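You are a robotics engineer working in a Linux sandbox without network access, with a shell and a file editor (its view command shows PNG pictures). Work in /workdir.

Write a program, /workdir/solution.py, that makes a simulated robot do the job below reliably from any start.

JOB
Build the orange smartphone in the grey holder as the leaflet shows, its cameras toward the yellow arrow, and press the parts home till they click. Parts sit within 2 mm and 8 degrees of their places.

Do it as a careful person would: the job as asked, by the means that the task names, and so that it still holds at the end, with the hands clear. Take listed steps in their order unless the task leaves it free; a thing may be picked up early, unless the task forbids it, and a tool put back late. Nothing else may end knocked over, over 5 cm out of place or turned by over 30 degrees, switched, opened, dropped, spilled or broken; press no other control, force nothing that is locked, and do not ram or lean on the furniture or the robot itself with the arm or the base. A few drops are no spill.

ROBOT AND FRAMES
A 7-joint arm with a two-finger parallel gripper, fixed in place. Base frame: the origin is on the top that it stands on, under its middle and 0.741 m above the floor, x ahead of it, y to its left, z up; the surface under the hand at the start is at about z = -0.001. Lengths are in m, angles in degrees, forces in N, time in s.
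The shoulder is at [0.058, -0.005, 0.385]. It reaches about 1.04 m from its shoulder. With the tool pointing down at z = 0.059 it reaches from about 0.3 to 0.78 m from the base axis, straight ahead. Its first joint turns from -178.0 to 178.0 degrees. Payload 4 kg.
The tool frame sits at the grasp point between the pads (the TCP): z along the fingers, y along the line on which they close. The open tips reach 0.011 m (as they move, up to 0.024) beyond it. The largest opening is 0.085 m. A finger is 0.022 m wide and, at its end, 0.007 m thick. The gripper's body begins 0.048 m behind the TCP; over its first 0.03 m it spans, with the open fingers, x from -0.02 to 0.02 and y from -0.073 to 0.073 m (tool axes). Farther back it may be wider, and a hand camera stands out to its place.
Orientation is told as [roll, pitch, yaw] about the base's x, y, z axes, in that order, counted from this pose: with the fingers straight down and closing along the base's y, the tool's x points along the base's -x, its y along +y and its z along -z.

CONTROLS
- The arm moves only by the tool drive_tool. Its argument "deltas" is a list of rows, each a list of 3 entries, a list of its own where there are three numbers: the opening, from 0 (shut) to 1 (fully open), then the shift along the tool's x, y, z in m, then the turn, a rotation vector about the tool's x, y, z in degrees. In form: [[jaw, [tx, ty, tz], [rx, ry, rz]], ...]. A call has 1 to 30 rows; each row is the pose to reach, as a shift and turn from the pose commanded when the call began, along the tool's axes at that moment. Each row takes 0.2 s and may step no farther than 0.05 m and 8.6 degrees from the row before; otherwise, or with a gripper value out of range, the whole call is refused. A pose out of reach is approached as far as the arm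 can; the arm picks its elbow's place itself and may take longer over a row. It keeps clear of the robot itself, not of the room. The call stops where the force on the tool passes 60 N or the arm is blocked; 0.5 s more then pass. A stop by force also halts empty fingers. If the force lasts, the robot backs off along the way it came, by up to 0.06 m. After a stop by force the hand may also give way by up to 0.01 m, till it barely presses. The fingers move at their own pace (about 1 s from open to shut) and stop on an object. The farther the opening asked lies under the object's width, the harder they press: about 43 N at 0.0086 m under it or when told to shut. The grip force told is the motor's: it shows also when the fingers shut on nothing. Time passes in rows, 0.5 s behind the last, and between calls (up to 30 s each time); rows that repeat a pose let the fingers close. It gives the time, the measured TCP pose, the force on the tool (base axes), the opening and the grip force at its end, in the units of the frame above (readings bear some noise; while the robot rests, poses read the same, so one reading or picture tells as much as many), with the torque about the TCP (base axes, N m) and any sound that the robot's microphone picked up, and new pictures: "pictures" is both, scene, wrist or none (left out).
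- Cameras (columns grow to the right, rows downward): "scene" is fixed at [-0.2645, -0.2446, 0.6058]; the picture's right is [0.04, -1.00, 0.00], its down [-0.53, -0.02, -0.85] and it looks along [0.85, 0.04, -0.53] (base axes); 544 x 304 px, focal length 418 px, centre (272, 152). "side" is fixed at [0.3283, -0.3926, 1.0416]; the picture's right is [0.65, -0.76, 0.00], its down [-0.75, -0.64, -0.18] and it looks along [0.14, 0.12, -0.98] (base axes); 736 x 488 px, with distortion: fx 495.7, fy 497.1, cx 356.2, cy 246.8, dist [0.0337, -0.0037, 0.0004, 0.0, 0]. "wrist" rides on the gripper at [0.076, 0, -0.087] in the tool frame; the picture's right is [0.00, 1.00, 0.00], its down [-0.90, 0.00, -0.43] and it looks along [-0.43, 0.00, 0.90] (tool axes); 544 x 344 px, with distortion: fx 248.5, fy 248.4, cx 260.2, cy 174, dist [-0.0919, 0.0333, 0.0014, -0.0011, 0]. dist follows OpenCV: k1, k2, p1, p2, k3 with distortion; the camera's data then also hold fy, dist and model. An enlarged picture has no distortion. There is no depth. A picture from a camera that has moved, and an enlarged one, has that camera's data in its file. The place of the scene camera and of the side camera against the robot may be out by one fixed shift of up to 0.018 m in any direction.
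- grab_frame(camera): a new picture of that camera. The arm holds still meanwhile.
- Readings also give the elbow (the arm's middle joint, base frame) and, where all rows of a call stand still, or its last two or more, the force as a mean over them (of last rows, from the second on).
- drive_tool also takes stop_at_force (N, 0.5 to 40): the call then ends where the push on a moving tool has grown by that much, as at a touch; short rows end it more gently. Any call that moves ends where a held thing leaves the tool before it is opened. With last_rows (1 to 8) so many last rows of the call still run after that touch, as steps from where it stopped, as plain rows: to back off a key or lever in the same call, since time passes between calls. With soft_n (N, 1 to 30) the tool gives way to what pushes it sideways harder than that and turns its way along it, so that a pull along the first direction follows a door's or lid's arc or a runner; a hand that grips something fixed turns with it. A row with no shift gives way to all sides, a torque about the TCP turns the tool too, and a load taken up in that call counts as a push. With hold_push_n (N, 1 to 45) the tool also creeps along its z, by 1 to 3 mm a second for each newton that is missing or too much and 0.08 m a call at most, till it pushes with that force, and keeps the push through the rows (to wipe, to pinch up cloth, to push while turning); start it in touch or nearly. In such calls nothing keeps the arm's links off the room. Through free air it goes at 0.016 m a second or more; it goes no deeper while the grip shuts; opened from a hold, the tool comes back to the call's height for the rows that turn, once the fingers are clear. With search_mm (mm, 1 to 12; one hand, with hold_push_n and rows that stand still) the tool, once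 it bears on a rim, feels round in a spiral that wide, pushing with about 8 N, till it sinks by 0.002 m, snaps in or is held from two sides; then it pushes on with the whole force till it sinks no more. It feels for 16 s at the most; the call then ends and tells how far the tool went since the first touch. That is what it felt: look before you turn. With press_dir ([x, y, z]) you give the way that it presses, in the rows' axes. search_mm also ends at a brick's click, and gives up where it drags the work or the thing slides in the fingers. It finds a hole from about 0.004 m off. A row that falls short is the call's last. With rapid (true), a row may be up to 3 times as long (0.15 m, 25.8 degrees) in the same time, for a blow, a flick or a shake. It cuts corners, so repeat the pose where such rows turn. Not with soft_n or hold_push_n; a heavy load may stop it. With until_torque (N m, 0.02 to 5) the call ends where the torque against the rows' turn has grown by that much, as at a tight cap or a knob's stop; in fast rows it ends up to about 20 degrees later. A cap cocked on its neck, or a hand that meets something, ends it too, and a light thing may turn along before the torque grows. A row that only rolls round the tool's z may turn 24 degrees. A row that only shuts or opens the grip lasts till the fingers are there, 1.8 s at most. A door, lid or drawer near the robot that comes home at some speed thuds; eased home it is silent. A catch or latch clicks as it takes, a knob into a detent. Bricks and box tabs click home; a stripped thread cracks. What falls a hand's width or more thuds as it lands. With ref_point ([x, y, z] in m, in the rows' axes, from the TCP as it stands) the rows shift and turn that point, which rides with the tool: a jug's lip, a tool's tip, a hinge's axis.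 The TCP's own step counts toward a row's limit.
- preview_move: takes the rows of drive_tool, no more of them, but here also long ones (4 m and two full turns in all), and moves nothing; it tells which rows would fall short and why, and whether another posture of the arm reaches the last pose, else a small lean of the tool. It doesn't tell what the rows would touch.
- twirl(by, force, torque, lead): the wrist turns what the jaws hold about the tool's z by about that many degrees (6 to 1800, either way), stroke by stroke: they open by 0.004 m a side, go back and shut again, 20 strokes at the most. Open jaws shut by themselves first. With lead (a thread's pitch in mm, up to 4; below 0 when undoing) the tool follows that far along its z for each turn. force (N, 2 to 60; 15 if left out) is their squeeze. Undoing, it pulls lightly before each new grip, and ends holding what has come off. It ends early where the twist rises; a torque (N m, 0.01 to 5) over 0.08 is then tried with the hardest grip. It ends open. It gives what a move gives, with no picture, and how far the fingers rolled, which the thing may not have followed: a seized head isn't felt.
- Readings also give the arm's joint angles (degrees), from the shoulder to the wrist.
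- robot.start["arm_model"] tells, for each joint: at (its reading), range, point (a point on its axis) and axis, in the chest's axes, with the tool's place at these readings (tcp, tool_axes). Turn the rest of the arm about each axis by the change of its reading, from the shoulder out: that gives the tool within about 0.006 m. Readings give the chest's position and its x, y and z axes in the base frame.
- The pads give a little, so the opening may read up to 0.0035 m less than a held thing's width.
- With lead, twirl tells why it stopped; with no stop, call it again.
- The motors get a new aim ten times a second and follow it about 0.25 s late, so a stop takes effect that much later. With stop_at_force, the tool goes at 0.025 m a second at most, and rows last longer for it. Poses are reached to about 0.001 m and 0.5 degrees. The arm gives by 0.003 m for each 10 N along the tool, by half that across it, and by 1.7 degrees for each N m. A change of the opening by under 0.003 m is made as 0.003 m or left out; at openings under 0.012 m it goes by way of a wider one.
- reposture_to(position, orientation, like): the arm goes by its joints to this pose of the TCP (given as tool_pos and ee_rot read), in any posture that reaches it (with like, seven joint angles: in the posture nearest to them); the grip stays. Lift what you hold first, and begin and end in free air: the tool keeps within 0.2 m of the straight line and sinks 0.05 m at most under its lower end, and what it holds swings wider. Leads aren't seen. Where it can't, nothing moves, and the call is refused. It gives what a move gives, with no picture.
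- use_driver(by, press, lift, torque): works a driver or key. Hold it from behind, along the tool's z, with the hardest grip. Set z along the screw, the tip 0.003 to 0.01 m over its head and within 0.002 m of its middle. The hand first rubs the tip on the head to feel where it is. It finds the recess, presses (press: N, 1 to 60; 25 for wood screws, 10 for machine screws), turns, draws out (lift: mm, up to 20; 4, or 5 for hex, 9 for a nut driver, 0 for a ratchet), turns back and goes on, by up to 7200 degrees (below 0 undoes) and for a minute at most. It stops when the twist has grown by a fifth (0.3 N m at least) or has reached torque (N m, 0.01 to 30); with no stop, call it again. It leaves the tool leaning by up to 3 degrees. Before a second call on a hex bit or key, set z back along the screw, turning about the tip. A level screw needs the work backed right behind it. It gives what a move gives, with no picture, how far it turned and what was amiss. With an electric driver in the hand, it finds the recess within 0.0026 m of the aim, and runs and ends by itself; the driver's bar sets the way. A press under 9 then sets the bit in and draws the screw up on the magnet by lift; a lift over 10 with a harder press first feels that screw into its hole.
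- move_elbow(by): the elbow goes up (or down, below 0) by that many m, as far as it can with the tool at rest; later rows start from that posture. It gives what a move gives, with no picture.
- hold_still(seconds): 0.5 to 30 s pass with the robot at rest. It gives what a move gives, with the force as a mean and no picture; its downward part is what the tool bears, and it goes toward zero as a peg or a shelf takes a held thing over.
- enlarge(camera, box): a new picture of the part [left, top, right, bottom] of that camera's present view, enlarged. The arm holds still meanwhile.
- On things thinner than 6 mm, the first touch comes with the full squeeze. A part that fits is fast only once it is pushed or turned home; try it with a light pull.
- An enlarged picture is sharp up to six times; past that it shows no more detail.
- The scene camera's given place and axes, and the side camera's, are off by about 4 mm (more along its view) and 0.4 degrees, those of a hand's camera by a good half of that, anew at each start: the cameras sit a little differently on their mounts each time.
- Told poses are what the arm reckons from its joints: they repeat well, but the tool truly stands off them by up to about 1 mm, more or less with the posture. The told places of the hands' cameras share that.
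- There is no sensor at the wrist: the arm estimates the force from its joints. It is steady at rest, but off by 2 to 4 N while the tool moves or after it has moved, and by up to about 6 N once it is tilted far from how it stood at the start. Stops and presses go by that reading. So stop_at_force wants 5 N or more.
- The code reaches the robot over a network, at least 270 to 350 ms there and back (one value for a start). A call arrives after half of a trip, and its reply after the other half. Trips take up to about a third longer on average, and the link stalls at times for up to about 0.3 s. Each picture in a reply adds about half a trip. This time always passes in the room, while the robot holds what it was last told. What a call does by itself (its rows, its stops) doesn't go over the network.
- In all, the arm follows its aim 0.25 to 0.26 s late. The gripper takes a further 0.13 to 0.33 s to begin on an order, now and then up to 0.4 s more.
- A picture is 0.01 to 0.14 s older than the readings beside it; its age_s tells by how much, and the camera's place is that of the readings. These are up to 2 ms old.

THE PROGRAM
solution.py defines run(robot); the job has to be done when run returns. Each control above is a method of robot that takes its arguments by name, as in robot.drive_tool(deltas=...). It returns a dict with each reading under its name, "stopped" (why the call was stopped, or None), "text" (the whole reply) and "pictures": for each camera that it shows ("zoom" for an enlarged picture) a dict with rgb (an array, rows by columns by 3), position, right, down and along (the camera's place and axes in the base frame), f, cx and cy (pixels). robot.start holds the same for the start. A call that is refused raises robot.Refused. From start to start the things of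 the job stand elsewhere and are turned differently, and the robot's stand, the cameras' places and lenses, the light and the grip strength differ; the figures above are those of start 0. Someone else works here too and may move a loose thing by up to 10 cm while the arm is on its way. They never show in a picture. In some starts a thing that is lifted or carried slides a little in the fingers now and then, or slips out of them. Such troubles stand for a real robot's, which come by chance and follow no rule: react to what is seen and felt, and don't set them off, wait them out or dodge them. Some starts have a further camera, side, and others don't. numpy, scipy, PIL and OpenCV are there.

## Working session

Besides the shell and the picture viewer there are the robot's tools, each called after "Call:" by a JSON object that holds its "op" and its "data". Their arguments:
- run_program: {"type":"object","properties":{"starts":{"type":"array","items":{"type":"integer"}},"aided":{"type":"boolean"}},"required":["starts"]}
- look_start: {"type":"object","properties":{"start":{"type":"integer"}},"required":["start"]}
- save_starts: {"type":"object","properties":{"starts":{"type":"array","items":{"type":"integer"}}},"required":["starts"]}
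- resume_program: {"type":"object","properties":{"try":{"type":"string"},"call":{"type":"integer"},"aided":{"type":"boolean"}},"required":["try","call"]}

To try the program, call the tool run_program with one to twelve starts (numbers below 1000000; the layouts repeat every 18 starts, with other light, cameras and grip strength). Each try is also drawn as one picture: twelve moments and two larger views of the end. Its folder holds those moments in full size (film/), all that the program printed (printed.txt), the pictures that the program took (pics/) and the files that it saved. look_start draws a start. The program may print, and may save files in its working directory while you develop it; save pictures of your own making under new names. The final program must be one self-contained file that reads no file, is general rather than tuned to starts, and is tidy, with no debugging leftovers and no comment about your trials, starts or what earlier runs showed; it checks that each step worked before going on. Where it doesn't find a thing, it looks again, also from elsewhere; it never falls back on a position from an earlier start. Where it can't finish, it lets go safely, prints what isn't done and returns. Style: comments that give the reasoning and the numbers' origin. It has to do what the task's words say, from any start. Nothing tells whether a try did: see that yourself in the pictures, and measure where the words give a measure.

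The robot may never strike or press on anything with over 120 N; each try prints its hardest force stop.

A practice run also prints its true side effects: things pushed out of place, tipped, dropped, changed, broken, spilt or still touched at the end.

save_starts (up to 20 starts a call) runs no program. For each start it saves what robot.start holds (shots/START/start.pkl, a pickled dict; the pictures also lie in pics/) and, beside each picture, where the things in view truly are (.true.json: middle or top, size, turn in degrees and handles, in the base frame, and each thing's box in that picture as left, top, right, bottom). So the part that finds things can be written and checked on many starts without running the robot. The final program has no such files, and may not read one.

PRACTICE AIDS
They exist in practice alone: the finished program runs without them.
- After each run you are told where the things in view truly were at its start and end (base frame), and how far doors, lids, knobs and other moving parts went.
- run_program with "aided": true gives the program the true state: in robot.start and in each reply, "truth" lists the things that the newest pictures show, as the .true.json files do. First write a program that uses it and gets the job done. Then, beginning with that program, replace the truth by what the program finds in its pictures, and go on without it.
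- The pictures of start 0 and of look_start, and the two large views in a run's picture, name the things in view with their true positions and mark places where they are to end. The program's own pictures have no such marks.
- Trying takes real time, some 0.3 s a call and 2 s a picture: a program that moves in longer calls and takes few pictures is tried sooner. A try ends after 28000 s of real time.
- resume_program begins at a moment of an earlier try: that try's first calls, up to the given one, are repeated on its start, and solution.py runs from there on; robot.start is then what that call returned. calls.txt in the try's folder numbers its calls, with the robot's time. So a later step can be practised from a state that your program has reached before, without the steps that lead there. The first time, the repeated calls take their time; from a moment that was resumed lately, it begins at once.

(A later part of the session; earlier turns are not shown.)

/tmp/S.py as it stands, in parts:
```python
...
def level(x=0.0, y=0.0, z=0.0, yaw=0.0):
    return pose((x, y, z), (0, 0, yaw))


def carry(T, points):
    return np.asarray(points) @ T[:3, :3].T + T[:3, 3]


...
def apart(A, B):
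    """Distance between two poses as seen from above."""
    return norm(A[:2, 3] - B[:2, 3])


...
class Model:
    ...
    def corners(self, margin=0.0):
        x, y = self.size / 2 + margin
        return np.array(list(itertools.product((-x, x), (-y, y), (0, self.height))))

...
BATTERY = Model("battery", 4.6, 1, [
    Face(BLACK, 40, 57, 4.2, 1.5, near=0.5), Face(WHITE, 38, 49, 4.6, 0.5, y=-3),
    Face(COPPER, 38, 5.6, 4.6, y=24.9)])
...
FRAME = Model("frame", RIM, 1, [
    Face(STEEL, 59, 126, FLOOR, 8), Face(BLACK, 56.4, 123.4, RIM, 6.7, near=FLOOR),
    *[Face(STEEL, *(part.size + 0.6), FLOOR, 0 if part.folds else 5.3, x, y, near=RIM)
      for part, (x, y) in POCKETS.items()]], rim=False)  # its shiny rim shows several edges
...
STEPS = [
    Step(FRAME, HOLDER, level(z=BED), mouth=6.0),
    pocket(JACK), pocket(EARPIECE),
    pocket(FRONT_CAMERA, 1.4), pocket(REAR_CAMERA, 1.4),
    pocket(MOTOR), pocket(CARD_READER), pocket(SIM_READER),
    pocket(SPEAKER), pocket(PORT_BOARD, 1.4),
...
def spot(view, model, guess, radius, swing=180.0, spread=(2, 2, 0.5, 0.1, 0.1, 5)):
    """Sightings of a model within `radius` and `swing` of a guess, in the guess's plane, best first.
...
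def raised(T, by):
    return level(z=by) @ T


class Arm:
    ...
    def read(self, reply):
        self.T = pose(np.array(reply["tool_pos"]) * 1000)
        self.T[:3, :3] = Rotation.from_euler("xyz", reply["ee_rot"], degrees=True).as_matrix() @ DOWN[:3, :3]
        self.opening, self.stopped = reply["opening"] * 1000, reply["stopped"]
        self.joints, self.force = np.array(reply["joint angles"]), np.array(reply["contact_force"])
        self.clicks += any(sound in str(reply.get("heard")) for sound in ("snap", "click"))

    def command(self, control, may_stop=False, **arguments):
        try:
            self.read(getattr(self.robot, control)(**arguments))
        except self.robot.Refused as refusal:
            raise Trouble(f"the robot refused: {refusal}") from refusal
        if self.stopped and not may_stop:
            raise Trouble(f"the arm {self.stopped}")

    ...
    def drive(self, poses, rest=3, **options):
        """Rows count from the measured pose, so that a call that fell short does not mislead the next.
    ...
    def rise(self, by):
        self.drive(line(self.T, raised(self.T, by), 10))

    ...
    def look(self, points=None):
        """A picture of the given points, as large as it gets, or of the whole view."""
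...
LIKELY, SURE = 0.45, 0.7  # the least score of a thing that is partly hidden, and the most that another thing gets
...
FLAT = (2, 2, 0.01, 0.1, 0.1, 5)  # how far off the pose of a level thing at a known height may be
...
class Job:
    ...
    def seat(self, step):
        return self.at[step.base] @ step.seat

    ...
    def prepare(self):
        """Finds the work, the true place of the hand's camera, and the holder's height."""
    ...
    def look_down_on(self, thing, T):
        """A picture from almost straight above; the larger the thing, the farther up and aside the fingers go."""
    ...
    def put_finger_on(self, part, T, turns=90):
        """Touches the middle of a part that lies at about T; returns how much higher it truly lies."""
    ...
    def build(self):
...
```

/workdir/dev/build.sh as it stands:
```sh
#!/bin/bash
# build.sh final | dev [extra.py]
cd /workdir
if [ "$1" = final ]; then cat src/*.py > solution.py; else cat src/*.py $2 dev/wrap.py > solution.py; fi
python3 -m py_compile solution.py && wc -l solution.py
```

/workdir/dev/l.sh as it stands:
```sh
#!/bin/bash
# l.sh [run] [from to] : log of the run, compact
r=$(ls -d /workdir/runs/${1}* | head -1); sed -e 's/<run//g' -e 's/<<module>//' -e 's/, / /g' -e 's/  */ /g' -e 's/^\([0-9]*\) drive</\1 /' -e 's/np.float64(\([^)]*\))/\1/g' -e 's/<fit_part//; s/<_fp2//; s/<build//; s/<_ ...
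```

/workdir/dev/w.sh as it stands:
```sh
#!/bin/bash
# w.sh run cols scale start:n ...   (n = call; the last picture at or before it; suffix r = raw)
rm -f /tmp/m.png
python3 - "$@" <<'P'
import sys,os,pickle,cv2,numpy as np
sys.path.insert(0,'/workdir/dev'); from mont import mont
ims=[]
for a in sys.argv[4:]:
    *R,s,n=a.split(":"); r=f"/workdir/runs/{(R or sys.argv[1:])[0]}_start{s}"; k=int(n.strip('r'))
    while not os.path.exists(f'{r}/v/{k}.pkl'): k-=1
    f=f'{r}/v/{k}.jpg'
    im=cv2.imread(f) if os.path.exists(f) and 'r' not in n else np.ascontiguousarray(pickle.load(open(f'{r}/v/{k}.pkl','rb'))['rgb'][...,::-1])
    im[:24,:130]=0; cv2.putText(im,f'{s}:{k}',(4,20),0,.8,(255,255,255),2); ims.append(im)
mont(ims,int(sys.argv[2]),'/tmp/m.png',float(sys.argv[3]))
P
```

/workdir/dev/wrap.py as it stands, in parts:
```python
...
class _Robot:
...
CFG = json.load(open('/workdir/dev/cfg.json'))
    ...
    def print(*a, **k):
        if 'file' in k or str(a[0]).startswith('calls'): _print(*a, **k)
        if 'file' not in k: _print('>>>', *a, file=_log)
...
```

```bash
cd /workdir && for s in 14 5; do python3 dev/s.py 034_start$s | cut -c1-420; done
```

```text
034_start14 SURVEY@10[] z-1.5 z-0.7 SURVEY@154['orange cover']
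154 frame: (y90) [-.3 .2 -0] z-1.5
200 headphone: (y90) [-.0 -.2 0] z-1.8
232 earpiece: (y90 d1) [-.0 -.1 1] z-1.6
263 front cam: (y0 s-6) [-.3 .1 1] z-0.3 snap@14
293 rear came: (y0 s3 d1) [-.3 .1 -1] z-0.2 snap@13
329 vibration: (y90) [.0 -.3 0] z-1.7
361 memory ca: (y90 s-3) [-.1 -.3 -1] z-1.6
388 sim reade: (y90 s-6) [-.2 -.1 -0] z-1.8
414 loudspeak: (y-90 s6 L-8) [.1 .2 0] z-1.4
441 charging : (y0) [-.3 -.2 -0] z-0.2 snap@13
475 main boar: (y90 s-6) [-.3 .3 1] z0.1 snap@33
504 large shi: (y90 s-6) [.2 .1 -1] z-1.4 snap@15 [.3 .4 -1] z-1.8
548 small shi: (y0 s-6) [-.5 .3 0] z0.1 snap@15 [-.2 .2 1] z-1.6
589 battery: (y-90 L-20 aside'tip-20')
604 battery: (y-90) !battery does not lie flat at its seat
635 battery: (y90 d1) !arm stopped in row 9: force on tool passed its limit a
674 battery: S@683 (y90 d1) [.7 -.3 0] z-0.3 snap@9 pop@0/rise !vibration motor is not where it was
734 vibration: !vibration motor is not in sight
837 vibration: !vibration motor is not in sight
940 vibration: !vibration motor is not in sight
1048 vibration: !vibration motor is not in sight
1155 vibration: !vibration motor is not in sight
1261 vibration: !vibration motor is not in sight
1365 vibration: !vibration motor is not in sight
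1472 vibration: !SKIP
1472 wide brac: (y90 s6 L35 aside'tip35')
1486 wide brac: (y90) [.1 1.1 0] z-1.0 NUDGE !frame is not where it was
1527 wide brac: (y90 d1) !frame is not where it was
1551 wide brac: (y90) !frame is not where it was
1573 wide brac: (y90 d1) !fingers missed wide bracket
1582 wide brac: (y90 s-6 d1) tilt2@1584 (y90 s3 aside'tip1') !fingers missed wide bracket
1594 wide brac: (y90 s6 aside'tip1') tilt2@1596 (y90 s6 aside'tip1') !fingers missed wide bracket
1610 wide brac: (y-90 aside'tip-1') tilt2@1612 (y-90 aside'tip1') z-1.3 DRAG S@1621 (y-90 s3 d1) tilt2@1623 (y-90 s3 aside'tip1') !fingers missed wide bracket
1638 wide brac: !SKIP
1638 narrow br: (y-90 s3 d2) tilt49@1640 (y-90 s3 aside'tip25' d2)
1654 narrow br: (y-90 s3) !frame is not where it was
1745 narrow br: (y-90 s3) [-.1 .2 -1] z-0.0 snap@23 [3.4 -.1 3] z1.1 NUDGE [.4 -.2 -1] z-1.5 !headphone jack is not where it was
1813 headphone: S@1820 (y90 s3) [1.1 2.1 -16] z0.6 NUDGE [.6 1.4 -4] z0.8 NUDGE [.5 .4 -1] z-1.7 tilt78@1876 !earpiece does not lie flat at its seat
1880 earpiece: (y90 s-6 aside'tip55') z1.5 DRAG S@1910 (y90 s-6 L4) back@1912 (y90 s-6 L4 aside'tip4') !fingers missed earpiece
1920 earpiece: (y-90 s6 L-4 aside'tip-4') !earpiece is not where it was
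1924 earpiece: S@1965 (y90 s-6 L4) back@1967 (y-90 s6 L-4 aside'tip-4') back@1970 (y-90 s6 L-4 aside'tip-4') !fingers missed earpiece
1977 earpiece: (y-90 s6 L-4 aside'tip-4') !earpiece is not where it was
1980 earpiece: S@2113 (y-90 s6 L-4) back@2115 (y-90 s6 L-4 aside'tip-4') !fingers missed earpiece
2124 earpiece: (y90 s-6 L4 aside'tip4') back@2127 (y90 s-6 L4 aside'tip4') z0.2 DRAG S@2153 (y90 s-6 L4) back@2155 (y90 s-6 L4 aside'tip4') !fingers missed earpiece
2163 earpiece: (y0 s3 L-4 aside'tip-4') !earpiece is not where it was
2166 earpiece: !SKIP
2166 orange co: S@2221 (y90) tilt3@2244 !orange cover does not lie flat at its seat
2245 orange co: (y90 aside'tip1') tilt4@2247 (y90 aside'tip1')
2260 orange co: (y90) tilt5@2283 !orange cover does not lie flat at its seat
2284 orange co: (y90 aside'tip2') tilt5@2286 (y90 aside'tip2')
2299 orange co: (y90) [-.4 -.0 1] z1.0 NUDGE [.2 -.6 0] z0.7 z1.0 NUDGE [.2 -.3 0] z0.7 z0.7 NUDGE [-.1 -.3 -0] z0.7 z0.8 NUDGE [.4 -.2 -0] z0.6 !arm stopped in row 2: force on tool passed its limit a
2403 orange co: (y90) [-.2 -.2 0] z0.6 !arm stopped in row 2: force on tool passed its limit a
2446 orange co: (y90) [.1 -.1 0] z0.6 !arm stopped in row 2: force on tool passed its limit a
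2490 orange co: (y90) [-.0 -.4 0] z0.4 !arm stopped in row 2: force on tool passed its limit a
2530 orange co: !SKIP !The phone is built. !calls 2531 real 5608 cpu 1350
034_start5 SURVEY@17[] z0.1 z-2.3 SURVEY@149[]
149 frame: (y90) [-.2 .1 0] z-1.5
175 headphone: (y90) [-.2 .1 -1] z-1.5
205 earpiece: (y90) [-.0 -.3 -1] z-1.6
236 front cam: (y0 s-6) [-.4 .0 -1] z-0.1 snap@13
264 rear came: (y0) [.1 .1 -0] snap@0/touch z-0.6
301 vibration: (y0) [.2 .2 0] z-1.5
329 memory ca: (y90) [-.2 .0 -1] z-1.3
364 sim reade: (y90) [-.2 -.3 -0] z-1.5
397 loudspeak: (y90 s-6 L8) [.1 .1 -0] z-1.5
429 charging : (y0) [-.2 -.1 -0] z-0.2 snap@21
470 main boar: (y90) [-.4 .0 -0] z0.0 snap@29
498 large shi: (y90) [.2 .3 -0] z-1.2 snap@13
531 small shi: (y0 s6) [-3.6 .0 -1] z-0.1 NUDGE [-3.7 .1 0] z-0.1 NUDGE [-3.5 .1 0] z0.2 NUDGE [-3.4 .0 0] z0.0 NUDGE [-3.2 .0 0] z-0.2 NUDGE !small shield does not go home as it lies
590 small shi: (y0) tilt13@592 (y0 s-3 aside'tip-13')
608 small shi: (y0 s-6 d1) [.3 .1 0] z-1.2 snap@14
642 battery: (y-90 s-8 L-20 aside'tip-20')
655 battery: (y-90) [-.1 .1 -0] z0.1 snap@54 !headphone jack is not where it was
732 headphone: !headphone jack is not in sight
859 headphone: !headphone jack is not in sight
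991 headphone: !headphone jack is not in sight
1122 headphone: !headphone jack is not in sight
1263 headphone: !headphone jack is not in sight
1395 headphone: !headphone jack is not in sight
1516 headphone: !headphone jack is not in sight
1638 headphone: !SKIP
1638 wide brac: (y0 s-16 L-12) [-.6 .5 1] z0.1 NUDGE [-.6 .4 0] z-0.1 snap@30 !earpiece is not where it was
1685 earpiece: S@1725 (y90 s3) tilt90@1727 (y0 s-6 aside'tip55') tilt74@1729 (y90 s-6 aside'tip55') tilt74@1734 (y90 s-6 aside'tip55') !fingers missed earpiece
1744 earpiece: (y90 s-3 aside'tip55') !earpiece is not where it was
1747 earpiece: S@1903 (y180 s-6) tilt28@1905 (y90 aside'tip-25') tilt90@1910 (y90 s-6 aside'tip55') !earpiece is not where it was
1914 earpiece: S@2065 (y-90 s10) !earpiece is not where it was
2068 earpiece: S@2215 tilt90@2218 (y90 s-6 aside'tip55') !earpiece is not where it was
2221 earpiece: S@2369 tilt90@2371 (y90 s-6 aside'tip55') !earpiece is not where it was
2374 earpiece: S@2512 (y0 s13 L-4) tilt47@2514 (y-90 aside'tip-25') back@2519 (y0 L65 aside'tip-57') !earpiece is not where it was
2522 earpiece: !SKIP
2522 narrow br: (y90 s3 d1) !narrow bracket is not where it was
2526 narrow br: S@2530 (y90 s-3) [-.2 -.1 0] z0.0 snap@24
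2637 orange co: (y90) [-.2 .3 -0] z0.0 snap@20
2672 fingerpri: (y0) [1.0 .7 0] z-1.2 NUDGE [.3 .5 0] z-1.7 snap@14
2712 camera gl: (y0) [.3 .2 0] z-1.0 snap@12 !The phone is built. !calls 2742 real 9347 cpu 3872
```

```bash
cd /workdir && dev/l.sh 034_start16 742 760; echo; dev/l.sh 034_start0 580 606
```

```text
742 jog<place 9 t 1487.8 [584.2 255.1 46.7] [0.1 0.7 87.6] F [0.1 0.9 1.5] o 40.0 39.2 
743 look<place<attempt {box: [123 119 399 294]}
 # spot battery 743 [(0.79 [584.17 254.94 24.4 -2.68 0.28]) (0.5 [583.95 249.37 24.47 -2.18 2.26])] 0.0s
 # RES hold 743 [0.01 0.11 0.25] [ 0.98 -0.08 -0.28] o 40.0
 # fit locate frame [743] [591.25 264.82 18.14 -2.72 0.01] d [-0.03 -0.06 -0. ] [ 0. -0.01 0.01] share 0.76
744 jog<place 9 t 1491.0 [584.0 254.3 46.9] [0.1 0.7 87.6] F [-1.3 1.1 0.2] o 40.0 39.2 
745 jog<settle<place 9 t 1493.7 [584.1 254.9 46.5] [0.1 0.7 87.6] F [-1.1 0.1 1.6] o 40.0 38.7 
746 look<place<attempt {box: [123 119 399 294]}
 # spot battery 746 [(0.79 [584.06 254.74 24.21 -2.66 0.28]) (0.51 [583.85 249.26 24.27 -2.09 2.49])] 0.0s
 # RES hold 746 [0.01 0.11 0.25] [ 0.98 -0.14 -0.26] o 40.0
 # fit locate frame [746] [591.12 264.75 18.14 -2.69 0.01] d [-0.13 -0.08 -0. ] [ 0. -0.01 0.03] share 0.75
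747 grip<let_go<place 1 t 1495.9 [584.1 254.9 46.5] [0.1 0.7 87.6] F [-1.0 0.4 1.7] o 43.9 0.0 
748 let_go<place 5 t 1497.7 [583.8 255.1 60.5] [0.1 0.7 87.6] F [-1.4 -1.4 1.4] o 43.9 0.1 
749 follow<travel<travel<look_down_on 7 t 1500.0 [585.8 299.3 83.7] [-0.1 -0.1 87.6] F [0.8 0.9 1.0] o 0.0 29.6 [40 61 21 71 -24 52 -106] 
750 look<look_down_on<inspect<g<seat_part {box: [148 38 374 181]}
 # spot battery 750 [(0.58 [583.79 255.04 21.94 -2.55 0.16]) (0.24 [583.51 248.7 21.94 -2.61 0.08])] 0.1s
 # fit locate frame [750] [590.58 264.83 18.14 -2.35 0.01] d [-0.54 0.06 -0. ] [-0.01 0. 0.34] share 0.46
 # RES inspect 750 battery [0.11 0.44 1.41 -0.2 0.0]
751 follow<travel<travel<feel 7 t 1502.9 [584.0 255.1 66.4] [-0.1 -0.1 87.6] F [0.7 0.0 0.6] o 0.0 29.4 [36 60 20 77 -24 47 -101] 
752 follow<move<travel<travel 4 t 1504.6 [583.3 254.6 54.3] [0.0 0.0 87.6] F [-0.1 -0.4 2.4] o 0.0 29.8 [36 62 20 77 -25 46 -101] 
753 touch<feel<g<put_finger_on 15 {stop_at_force: 6.0} t 1507.5 [584.3 254.3 49.9] [0.1 0.0 87.6] F [-1.1 -0.5 2.9] o 0.0 29.4 row 11 
 # RES feel 753 z 26.36 off -0.17
754 press<seat_part 2 t 1508.8 [584.2 254.2 49.8] [-0.1 -0.1 87.6] F [-0.4 -0.3 6.2] o 0.0 29.9 
755 press<seat_part 2 t 1510.1 [584.5 254.4 49.6] [-0.1 -0.1 87.6] F [-2.2 -1.7 11.8] o 0.0 30.1 
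756 press<seat_part 2 t 1511.4 [584.5 254.1 49.1] [-0.1 -0.1 87.6] F [-4.1 -2.3 16.2] o 0.0 29.7 {heard: snap}
757 rise<press<seat_part 5 t 1513.3 [582.9 254.4 57.8] [0.1 0.0 87.6] F [0.5 0.5 0.8] o 0.0 29.6 {heard: pop}
758 follow<travel<travel<look_down_on 7 t 1515.5 [592.5 309.2 122.0] [0.0 0.2 87.6] F [-0.3 1.8 1.9] o 0.0 30.3 [41 59 23 67 -23 58 -108] 
759 look<look_down_on<audit {box: [112 0 409 187]}
 # RES ====== wide bracket call 759 real 1230
 # RES plan wide bracket 0 [918.09 349.12 0.21 28.93 0.0] (w 21 yaw 180 shift 0.0 lean 45 foot 0 turn tip45 doubts 1)
760 follow<travel<travel<approach 28 t 1523.8 [867.6 328.9 66.2] [-0.2 28.3 -151.0] F [-2.4 -1.5 2.4] o 51.6 0.1 [21 87 5 16 -11 49 12] 

580 jog<settle<place 9 t 1125.5 [578.0 -199.7 51.6] [0.5 0.6 -139.9] F [-0.2 0.4 -2.8] o 40.1 42.1 
581 look<place<attempt {box: [126 114 398 286]}
 # spot battery 581 [(0.73 [578.09 -199.66 28.78 -49.85 0.13]) (0.35 [573.66 -203.35 28.72 -49.91 1.78])] 0.0s
 # RES hold 581 [-0.18 -0.15 -0.28] [-0.55 0.38 0.05] o 40.1
 # fit locate frame [581] [590.7 -197.77 23.65 -49.76 0.02] d [0.15 0.12 0. ] [ 0.02 -0.01 0. ] share 0.61
582 jog<place 9 t 1128.7 [578.2 -200.1 52.0] [0.5 0.6 -139.9] F [0.7 0.6 -0.1] o 40.1 41.9 
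583 jog<settle<place 9 t 1131.4 [578.0 -199.4 51.4] [0.5 0.6 -139.9] F [0.6 1.4 0.2] o 40.1 42.3 
584 jog<settle<place 9 t 1134.0 [579.1 -198.9 51.7] [0.5 0.7 -139.9] F [1.9 1.6 -0.6] o 40.1 41.7 
585 jog<settle<place 9 t 1136.7 [579.1 -199.2 51.9] [0.5 0.8 -139.8] F [2.4 2.8 -1.0] o 40.1 42.0 
586 jog<settle<place 9 t 1139.3 [577.4 -200.6 52.6] [0.5 0.6 -139.9] F [0.7 -0.2 1.6] o 40.1 42.1 
587 jog<settle<place 9 t 1142.1 [578.9 -199.0 51.4] [0.5 0.7 -139.9] F [2.2 2.3 -2.0] o 40.1 42.6 
588 jog<settle<place 9 t 1144.7 [578.7 -199.0 51.4] [0.6 0.8 -139.8] F [2.4 1.9 -1.9] o 40.1 41.7 
589 jog<settle<place 9 t 1147.3 [578.1 -200.5 51.3] [0.6 0.6 -139.9] F [-0.1 0.5 -1.1] o 40.1 41.9 
590 jog<settle<place 9 t 1150.0 [578.7 -199.1 51.4] [0.5 0.7 -139.9] F [0.9 1.6 0.0] o 40.1 42.0 
591 jog<settle<place 9 t 1152.7 [578.0 -200.5 51.2] [0.5 0.6 -139.9] F [0.4 0.8 1.1] o 40.1 42.2 
592 jog<settle<place 9 t 1155.3 [578.8 -199.1 51.2] [0.6 0.8 -139.9] F [3.2 1.0 0.9] o 40.1 42.0 
593 look<place<attempt {box: [126 116 398 288]}
 # spot battery 593 [(0.65 [578.97 -199.05 28.38 -49.86 0.33]) (0.3 [574.48 -202.83 28.3 -49.8 1.62])] 0.0s
 # RES hold 593 [-0.17 -0.16 -0.28] [-0.58 0.35 0.05] o 40.1
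 # fit locate frame [593] [590.56 -197.51 23.65 -49.79 0.01] d [-0.29 0.06 0. ] [ 0. -0. -0.03] share 0.81
594 jog<place 9 t 1158.7 [578.8 -198.9 52.1] [0.6 0.8 -139.8] F [3.9 2.7 -1.0] o 40.1 41.8 
595 jog<settle<place 9 t 1161.3 [577.2 -200.6 51.9] [0.5 0.6 -139.9] F [0.6 1.5 1.7] o 40.1 42.3 
596 jog<settle<place 9 t 1164.0 [579.0 -198.9 52.0] [0.5 0.7 -139.9] F [-1.5 1.9 1.0] o 40.1 41.6 
597 jog<settle<place 9 t 1166.6 [578.8 -198.9 51.8] [0.6 0.8 -139.9] F [1.9 1.9 -0.7] o 40.1 42.0 
598 jog<settle<place 9 t 1169.3 [578.8 -198.9 52.0] [0.6 0.8 -139.9] F [1.9 0.9 1.3] o 40.1 41.5 
599 jog<settle<place 9 t 1171.9 [577.4 -199.9 51.7] [0.5 0.6 -139.9] F [-0.2 1.3 0.2] o 40.1 42.9 
600 jog<settle<place 9 t 1174.6 [577.8 -199.5 51.8] [0.5 0.6 -139.9] F [1.0 1.1 0.5] o 40.1 42.3 
601 look<place<attempt {box: [127 114 398 285]}
 # spot battery 601 [(0.72 [577.89 -199.47 28.98 -49.84 0.12]) (0.3 [573.22 -203.4 28.92 -49.84 0.71])] 0.0s
 # RES hold 601 [-0.16 -0.15 -0.27] [-0.56 0.39 0.06] o 40.1
 # fit locate frame [601] [590.78 -197.64 23.65 -49.94 0.01] d [0.24 0.08 0. ] [ 0.01 0. -0.14] share 0.61
602 jog<place 9 t 1177.8 [578.9 -199.0 52.2] [0.6 0.7 -139.8] F [2.9 0.6 -2.2] o 40.1 41.9 
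603 jog<settle<place 9 t 1180.4 [578.8 -199.0 51.9] [0.6 0.8 -139.8] F [2.8 2.0 -0.8] o 40.1 42.4 
604 jog<settle<place 9 t 1183.1 [578.8 -198.9 51.4] [0.6 0.8 -139.9] F [0.5 1.3 0.6] o 40.1 42.2 
605 jog<settle<place 9 t 1185.7 [577.3 -200.7 51.4] [0.5 0.6 -139.9] F [-1.0 0.4 -0.1] o 40.1 41.5 
606 jog<settle<place 9 t 1188.4 [578.7 -198.7 51.3] [0.6 0.7 -139.9] F [1.9 0.6 0.1] o 40.1 41.7 
```

```bash
cd /workdir && dev/l.sh 034_start0 612 640 | grep -v jog; grep -n "audit" runs/034_start{0,12,5,14}/log.txt | grep look2 | awk -F'[: ]' '{print $1,$3}' | tr '\n' ' ' | sed 's/runs.034_start//g; s/.log.txt//g'
```

```text
613 look<place<attempt {box: [126 114 397 286]}
 # spot battery 613 [(0.72 [579.05 -198.38 28.79 -49.83 0.39]) (0.38 [582.22 -195.69 28.84 -49.87 1.84])] 0.0s
 # RES hold 613 [-0.16 -0.15 -0.27] [-0.55 0.24 0.08] o 40.1
 # fit locate frame [613] [590.67 -197.51 23.65 -49.73 0.0] d [ 0.43 -1.14 0. ] [-0. -0. 0.01] share 0.66
624 look<place<attempt {box: [127 116 397 287]}
 # spot battery 624 [(0.72 [578.98 -198.86 28.99 -49.83 0.3]) (0.37 [582.48 -195.91 29.05 -49.81 1.54])] 0.0s
 # RES hold 624 [-0.16 -0.15 -0.27] [-0.6 0.38 0.08] o 40.1
 # fit locate frame [624] [590.55 -197.42 23.65 -49.83 0.0] d [-0.14 -0.03 0. ] [ 0. -0. -0.1] share 0.70
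630 look<place<attempt {box: [126 114 397 285]}
 # spot battery 630 [(0.68 [578.3 -199.56 29.39 -49.84 0.08]) (0.34 [581.94 -196.48 29.44 -49.8 1.12])] 0.0s
 # RES hold 630 [-0.17 -0.14 -0.26] [-0.59 0.42 0.06] o 40.1
 # fit locate frame [630] [590.99 -197.16 23.65 -49.73 0.01] d [ 0.08 0.5 -0. ] [-0. 0. 0.1] share 0.59
632 grip<let_go<place 1 t 1247.9 [578.8 -199.1 51.6] [0.5 0.7 -139.9] F [2.0 -0.4 0.7] o 43.5 0.0 
633 let_go<place 5 t 1249.7 [578.0 -199.0 65.2] [0.5 0.7 -139.9] F [2.0 -0.1 -1.2] o 43.5 0.0 
634 follow<travel<travel<look_down_on 7 t 1252.0 [545.0 -228.0 89.4] [0.1 -0.2 -139.9] F [0.8 1.2 -0.1] o 0.0 34.3 [-32 54 -11 87 14 41 54] 
635 look<look_down_on<inspect<g<seat_part {box: [151 37 371 176]}
 # spot battery 635 [(0.67 [579.4 -199.02 27.45 -49.86 0.13]) (0.34 [583.61 -195.47 27.45 -49.68 0.02])] 0.0s
 # fit locate frame [635] [591.11 -197.31 23.65 -49.79 0.01] d [ 0.19 0. -0. ] [ 0.01 0. -0.06] share 0.50
 # RES inspect 635 battery [0.25 0.45 1.41 -0.07 0.0]
636 follow<travel<travel<feel 7 t 1254.8 [578.1 -199.4 71.7] [-0.3 0.2 -139.5] F [-0.4 0.3 0.9] o 0.0 35.2 [-27 57 -11 82 14 42 52] 
637 follow<move<travel<travel 4 t 1256.5 [579.3 -199.1 60.7] [0.2 -0.1 -140.0] F [0.8 -0.7 -0.3] o 0.0 34.9 [-27 58 -10 82 14 40 51] 
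638 touch<feel<g<put_finger_on 15 {stop_at_force: 6.0} t 1259.3 [580.0 -199.2 55.5] [0.1 -0.1 -140.0] F [1.3 -0.1 2.0] o 0.0 32.8 row 10 
 # RES feel 638 z 31.96 off -0.08
639 press<seat_part 2 t 1260.6 [580.4 -199.3 55.4] [0.2 -0.1 -140.0] F [0.2 0.4 6.8] o 0.0 32.1 
640 press<seat_part 2 t 1261.8 [580.6 -198.8 55.2] [0.3 -0.1 -140.0] F [-0.5 0.1 11.3] o 0.0 32.9 
0 182 0 207 0 239 0 281 0 309 0 336 0 372 0 402 0 447 0 484 0 519 0 560 0 645 0 744 0 843 0 901 12 187 12 227 12 262 12 288 12 320 12 351 12 389 12 419 12 452 12 484 12 515 12 542 12 779 12 1320 12 2263 12 2321 5 205 5 236 5 264 5 301 5 329 5 364 5 397 5 429 5 470 5 498 5 531 5 642 5 728 5 1681 5 2637 14 232 14 263 14 293 14 329 14 361 14 388 14 414 14 441 14 475 14 504 14 540 14 581 14 730 14 1794 14 1873 
```

```bash
cd /workdir && dev/w.sh 034 4 0.85 0:560r 0:581r 0:635r 0:645r 12:542r 12:770r 12:779r 16:759r 5:642r 5:712r 5:728r 14:730r; dev/l.sh 034_start5 708 728 | cut -c1-150
```

```text
708 look<place<attempt {box: [113 109 397 289]}
 # spot battery 708 [(0.78 [363.08 -9.78 26.17 -132.66 0.17])] 0.0s
 # RES hold 708 [-0.21 0.37 -0.19] [-0.44 -0.22 -0.26] o 39.9
 # fit locate frame [708] [366.6 -21.59 20.84 -133.0 0.01] d [-0.01 -0.01 0. ] [ 0.01 0. -0.07] share 0.56
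709 jog<place 9 t 1463.2 [362.9 -9.7 49.5] [-0.4 0.3 137.2] F [1.3 -0.8 0.3] o 39.9 36.1 
710 look<place<attempt {box: [115 110 396 288]}
 # spot battery 710 [(0.79 [363.48 -9.74 26.77 -133.06 0.26])] 0.0s
 # RES hold 710 [-0.21 0.34 -0.19] [-0.47 -0.21 -0.26] o 39.9
 # fit locate frame [710] [366.52 -21.65 20.84 -132.99 0.01] d [ 0.1 -0.03 0. ] [0.01 0. 0.01] share 0.65
711 grip<let_go<place 1 t 1465.6 [362.9 -9.8 49.4] [-0.4 0.3 137.2] F [1.3 -0.9 0.5] o 44.0 0.2 
712 let_go<place 5 t 1467.4 [363.1 -9.5 62.8] [-0.4 0.3 137.2] F [1.5 -1.1 -1.7] o 44.0 0.0 
713 follow<travel<travel<look_down_on 7 t 1469.7 [330.2 20.7 86.3] [0.2 0.0 137.1] F [1.9 -1.9 -0.8] o 0.0 34.0 [5 39 1 140 -14 1 -33] 
714 look<look_down_on<inspect<g<seat_part {box: [140 30 370 176]}
 # spot battery 714 [(0.78 [363.46 -9.76 24.65 -133.16 0.12]) (0.43 [358.9 -5.48 24.65 -133.19 0.01])] 0.1s
 # fit locate frame [714] [366.48 -21.69 20.84 -133.1 0.0] d [ 0.06 -0. -0. ] [ 0. 0. -0.11] share 0.51
 # RES inspect 714 battery [-0.15 0.15 1.41 -0.07 0.0]
715 follow<travel<travel<feel 7 t 1472.7 [363.5 -9.8 69.3] [0.2 0.0 137.1] F [-0.1 -0.6 -0.2] o 0.0 33.5 [-1 43 1 134 -11 3 -30] 
716 follow<move<travel<travel 4 t 1474.3 [362.9 -9.6 57.4] [-0.2 -0.2 137.1] F [1.7 0.3 0.4] o 0.0 33.4 [-2 45 0 134 -11 1 -30] 
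717 touch<feel<g<put_finger_on 15 {stop_at_force: 6.0} t 1476.9 [363.5 -9.5 52.9] [-0.2 -0.2 137.1] F [0.7 -0.6 0.8] o 0.0 34.0 row 8y 
 # RES feel 717 z 29.36 off 0.12
718 press<seat_part 2 t 1478.1 [363.4 -9.5 52.7] [-0.3 -0.2 137.1] F [0.0 -1.0 8.5] o 0.0 33.5 
719 press<seat_part 2 t 1479.3 [363.5 -9.5 52.6] [-0.3 -0.3 137.1] F [-0.8 -1.2 16.4] o 0.0 33.7 
720 press<seat_part 2 t 1480.6 [363.5 -9.6 52.5] [-0.3 -0.4 137.1] F [-1.5 -1.5 24.5] o 0.0 34.0 
721 press<seat_part 2 t 1481.9 [363.5 -9.6 52.5] [-0.3 -0.4 137.1] F [-2.5 -1.9 32.7] o 0.0 34.1 
722 press<seat_part 2 t 1483.1 [363.5 -9.6 52.4] [-0.4 -0.4 137.1] F [-2.5 -0.1 37.8] o 0.0 34.0 
723 press<seat_part 2 t 1484.4 [363.4 -9.6 52.4] [-0.5 -0.3 137.1] F [-2.2 -1.1 45.3] o 0.0 33.9 
724 press<seat_part 2 t 1485.7 [363.4 -9.7 52.4] [-0.5 -0.3 137.0] F [-2.8 -1.0 50.7] o 0.0 34.0 
725 press<seat_part 2 t 1487.0 [364.7 -11.2 51.2] [-0.5 0.5 137.0] F [-1.1 -4.4 54.0] o 0.0 33.5 {heard: snap}
726 rise<press<seat_part 7 t 1489.3 [361.9 -9.6 70.2] [-0.3 0.2 137.0] F [0.6 -0.9 -1.7] o 0.0 33.4 
727 follow<travel<travel<look_down_on 7 t 1491.6 [334.3 8.7 123.8] [0.2 0.0 137.0] F [0.2 -0.3 0.4] o 0.0 33.5 [5 32 4 139 -12 10 -32] 
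728 look<look_down_on<audit {box: [111 0 402 184]}
```

View /tmp/m.png

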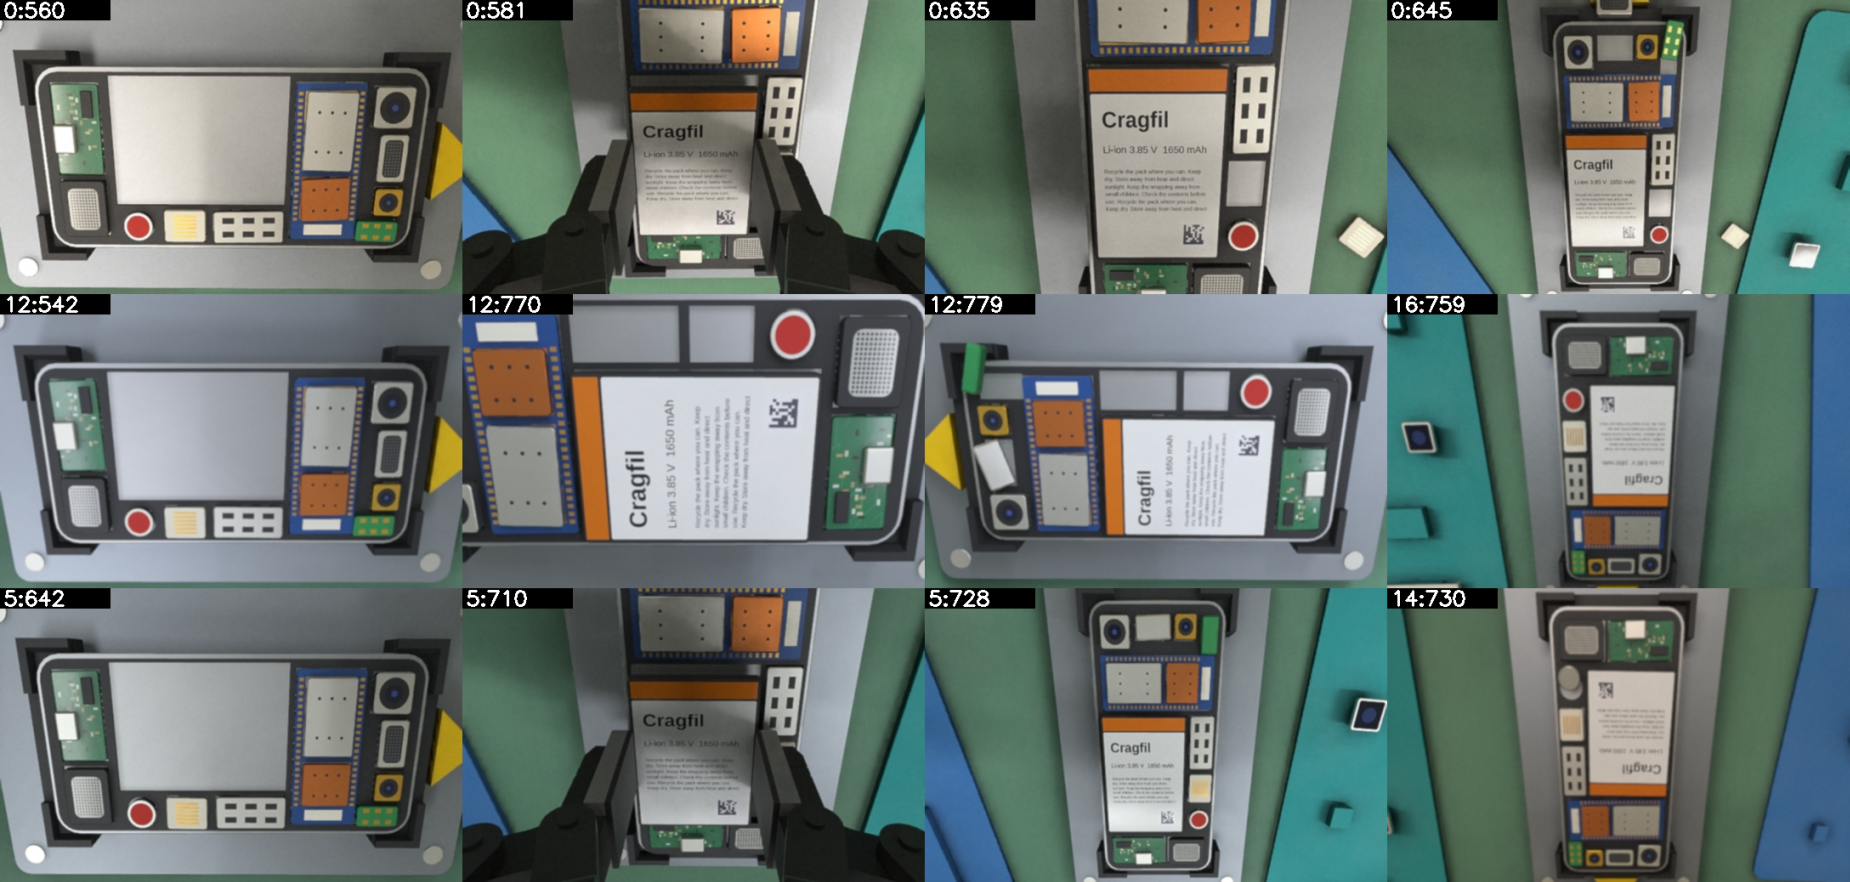

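```bash
cd /workdir
dev/l.sh 034_start0 641 644 | cut -c1-150; dev/l.sh 034_start12 773 778 | cut -c1-150;  dev/l.sh 034_start14 725 729 | cut -c1-150; dev/l.sh 034_start10 641 647 | cut -c1-150; sed -n 712,716p runs/034_start5/calls.txt | cut -c1-150; ls runs/034_start5/state | sort -n | tr '\n' ' '
cat > dev/x14.py <<'E'

def run(robot):
    job = Job(robot); arm, bench = job.arm, job.bench
    job.prepare(); _N[0] = 0
    step = [x for x in STEPS if x.part is BATTERY][0]; seat = job.seat(step); job.at[BATTERY] = raised(seat, 1.4)
    arm.jaw = 0
    def snap(): return arm.look(carry(job.at[FRAME], FRAME.corners(10)))
    def report():
        view = job.look_down_on(FRAME, job.at[FRAME]); F = job.at[FRAME]
        s = spot(view, FRAME, F, 5, 3, FLAT); out = []
        for st in job.built[1:]:
            if not st.proud:
                S = spot(view, st.part, job.seat(st), 4, 6, FLAT)
                if not (S and S[0].score > LIKELY and apart(S[0].T, job.seat(st)) < 2): out.append(st.part.name)
        print('\n' * 30, 'OUT', out)
    exec(CFG['code'], globals() | locals())
E
cat > dev/code.sh <<'E'
#!/bin/bash
# code.sh state extra.py  < code
python3 -c "
import json,sys
json.dump({'state':'/workdir/runs/$1.pkl','code':sys.stdin.read()},open('/workdir/dev/cfg.json','w'))"
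/workdir/dev/build.sh dev $2
E
chmod +x dev/code.sh; dev/code.sh 034_start5/state/655 dev/x14.py <<'E'
job.put_finger_on(BATTERY, raised(seat, 1.4)); start = arm.T; snap()
for _ in range(13):
    if arm.clicks or arm.force[2] > 53: break
    drift = start[:2, 3] - arm.T[:2, 3] + arm.force[:2] / 8
    arm.drive([level(*drift, -3 if arm.force[2] < 40 else -2) @ arm.T], rest=1)
snap(); arm.command('hold_still', seconds=1); snap()
arm.rise(arm.force[2] / 1.75 + 8); snap(); report()
E
```

```text
641 press<seat_part 2 t 1263.1 [580.8 -199.1 55.1] [0.4 0.0 -140.0] F [-1.5 1.6 16.3] o 0.0 33.0 
642 press<seat_part 2 t 1264.4 [580.4 -199.3 54.5] [0.5 0.1 -139.9] F [-1.3 1.4 19.5] o 0.0 33.0 {heard: snap}
643 rise<press<seat_part 5 t 1266.2 [578.0 -199.2 62.6] [0.2 -0.1 -140.0] F [0.4 1.2 -0.5] o 0.0 34.2 
644 follow<travel<travel<look_down_on 7 t 1268.5 [556.4 -226.4 127.2] [0.2 -0.1 -140.0] F [-0.1 -1.3 0.4] o 0.0 34.2 [-31 51 -12 84 13 46 54] 
773 touch<feel<g<put_finger_on 15 {stop_at_force: 6.0} t 1552.8 [329.7 -112.5 46.0] [-0.1 -0.1 43.1] F [-1.0 0.4 0.9] o 0.0 29.4 row 8y 
 # RES feel 773 z 22.46 off -0.24
774 press<seat_part 2 t 1554.0 [329.7 -112.5 45.8] [-0.1 -0.1 43.1] F [-1.5 0.6 7.9] o 0.0 30.0 
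775 press<seat_part 2 t 1555.2 [329.6 -112.6 45.6] [-0.3 -0.2 43.1] F [-1.2 0.9 15.7] o 0.0 29.8 
776 press<seat_part 2 t 1556.5 [329.3 -112.4 44.7] [-0.2 -0.1 43.1] F [-2.9 0.8 20.8] o 0.0 30.3 {heard: snap}
777 rise<press<seat_part 5 t 1558.3 [329.1 -112.4 56.9] [-0.1 -0.1 43.1] F [-0.8 -0.7 0.3] o 0.0 32.1 
778 follow<travel<travel<look_down_on 7 t 1560.5 [364.4 -93.0 118.2] [-0.1 -0.1 43.1] F [-0.9 0.5 0.5] o 0.0 32.3 [-18 34 -1 131 2 14 -121] 
725 follow<move<travel<travel 4 t 1417.0 [357.2 -23.5 57.1] [0.0 0.2 -43.9] F [-1.5 -0.7 0.9] o 0.0 34.5 [-6 45 -2 135 77 1 64] {stops so far: 1 the h
726 touch<feel<g<put_finger_on 15 {stop_at_force: 6.0} t 1419.5 [357.3 -23.5 52.1] [0.0 0.1 -43.9] F [-1.9 -0.3 2.9] o 0.0 33.0 row 9y {stops so far: 
 # RES feel 726 z 28.56 off -0.33
727 press<seat_part 2 t 1420.7 [357.3 -23.5 51.7] [0.1 0.1 -43.9] F [-2.5 -0.5 9.4] o 0.0 33.4 {heard: snap stops so far: 1 the hardest at 60 N}
728 rise<press<seat_part 5 t 1422.5 [357.3 -23.6 62.5] [0.0 0.2 -43.9] F [-1.7 -1.1 0.4] o 0.0 34.2 {heard: pop stops so far: 1 the hardest at 60 N}
729 follow<travel<travel<look_down_on 7 t 1424.9 [391.8 -65.8 124.4] [-0.1 0.1 -43.4] F [-1.9 -0.1 -0.2] o 0.0 34.3 [-38 41 -37 126 52 30 96] {stops s
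641 follow<travel<travel<feel 7 t 1215.7 [375.0 -72.6 70.1] [-0.1 -0.1 133.6] F [-3.0 0.4 -0.8] o 0.0 40.0 [-14 43 -1 130 6 7 -39] 
642 follow<move<travel<travel 4 t 1217.3 [374.2 -71.7 59.9] [-0.1 -0.1 133.6] F [-1.9 0.8 0.7] o 0.0 40.2 [-14 45 -1 130 6 5 -39] 
643 touch<feel<g<put_finger_on 15 {stop_at_force: 6.0} t 1220.0 [374.6 -71.9 54.3] [-0.1 -0.1 133.6] F [-2.6 0.5 1.3] o 0.0 39.8 row 10 
 # RES feel 643 z 30.76 off -0.04
644 press<seat_part 2 t 1221.2 [374.5 -71.9 54.1] [-0.2 0.0 133.6] F [-2.4 1.0 7.5] o 0.0 40.0 
645 press<seat_part 2 t 1222.4 [374.6 -72.2 53.0] [-0.2 0.1 133.6] F [-2.3 0.3 14.0] o 0.0 40.5 {heard: snap}
646 rise<press<seat_part 5 t 1224.2 [373.4 -71.9 63.6] [-0.1 -0.1 133.6] F [-0.1 0.8 -1.3] o 0.0 39.8 
647 follow<travel<travel<look_down_on 7 t 1226.3 [346.0 -50.8 126.2] [0.3 0.2 133.5] F [-0.4 0.2 -1.6] o 0.0 40.3 [-11 32 -1 136 4 13 -40] 
712 1467.4 s drive_tool
713 1469.7 s drive_tool
714 1470.1 s enlarge
715 1472.7 s drive_tool
716 1474.3 s drive_tool
149.pkl 175.pkl 205.pkl 236.pkl 264.pkl 301.pkl 329.pkl 364.pkl 397.pkl 429.pkl 470.pkl 498.pkl 531.pkl 590.pkl 608.pkl 642.pkl 655.pkl 732.pkl 859.pkl 991.pkl 1122.pkl 1263.pkl 1395.pkl 1516.pkl 1638.pkl 1685.pkl 1744.pkl 1747.pkl 1914.pkl 2068.pkl 2221.pkl 2374.pkl 2522.pkl 2526.pkl 2637.pkl 2672.pkl 2712.pkl 1775 solution.py
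```

Call:
{"op": "resume_program", "data": {"try": "034_start5", "call": 713}}

```text
start 5: the program ran to its end; ended at 1470 s after 0 calls; force stops 0; side effects: none; picture: runs/035_start5/film.png
truly, at the start (base frame, m): small phone frame middle [0.406, 0.135, 0.009], turned -123.0 degrees; phone earpiece middle [0.573, 0.062, 0.009], turned -123.0 degrees; headphone jack middle [0.622, 0.137, 0.01], turned -123.0 degrees; sim reader middle [0.493, 0.167, 0.009], turned -123.0 degrees; memory card reader middle [0.518, 0.206, 0.009], turned -123.0 degrees; vibration motor middle [0.447, 0.197, 0.009], turned -123.0 degrees; phone loudspeaker middle [0.268, -0.075, 0.01], turned -137.0 degrees; rear camera middle [0.548, 0.023, 0.01], turned -123.0 degrees; front camera middle [0.598, 0.1, 0.01], turned -123.0 degrees; small main board middle [0.508, 0.071, 0.009], turned -123.0 degrees; large shield middle [0.546, 0.13, 0.009], turned -123.0 degrees; small shield middle [0.573, 0.172, 0.009], turned -123.0 degrees; charging port board middle [0.425, 0.256, 0.01], turned -123.0 degrees; small phone battery middle [0.211, -0.025, 0.01], turned -137.0 degrees; wide board bracket middle [0.229, 0.088, -0.001], turned -169.0 degrees; narrow antenna bracket middle [0.354, -0.2, 0.007], turned -137.0 degrees
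truly, at the end (base frame, m): small phone frame middle [0.368, -0.024, 0.022], turned -133.0 degrees; phone earpiece middle [0.408, -0.058, 0.025], turned -131.0 degrees; headphone jack middle [0.389, -0.074, 0.025], turned 47.0 degrees; sim reader middle [0.358, -0.043, 0.025], turned -133.0 degrees; memory card reader middle [0.342, -0.028, 0.025], turned -133.0 degrees; vibration motor middle [0.33, -0.017, 0.025], turned -114.0 degrees; phone loudspeaker middle [0.32, -0.001, 0.025], turned -133.0 degrees; rear camera middle [0.417, -0.045, 0.026], turned -133.0 degrees; front camera middle [0.398, -0.069, 0.025], turned -133.0 degrees; small main board middle [0.391, -0.045, 0.024], turned -133.0 degrees; large shield middle [0.398, -0.037, 0.026], turned -133.0 degrees; small shield middle [0.383, -0.053, 0.026], turned -133.0 degrees; charging port board middle [0.338, 0.018, 0.025], turned -132.0 degrees; small phone battery middle [0.363, -0.01, 0.027], turned -133.0 degrees; wide board bracket middle [0.229, 0.088, -0.001], turned -169.0 degrees; narrow antenna bracket middle [0.354, -0.2, 0.007], turned -137.0 degrees
calls 0 real 0 cpu 1
```

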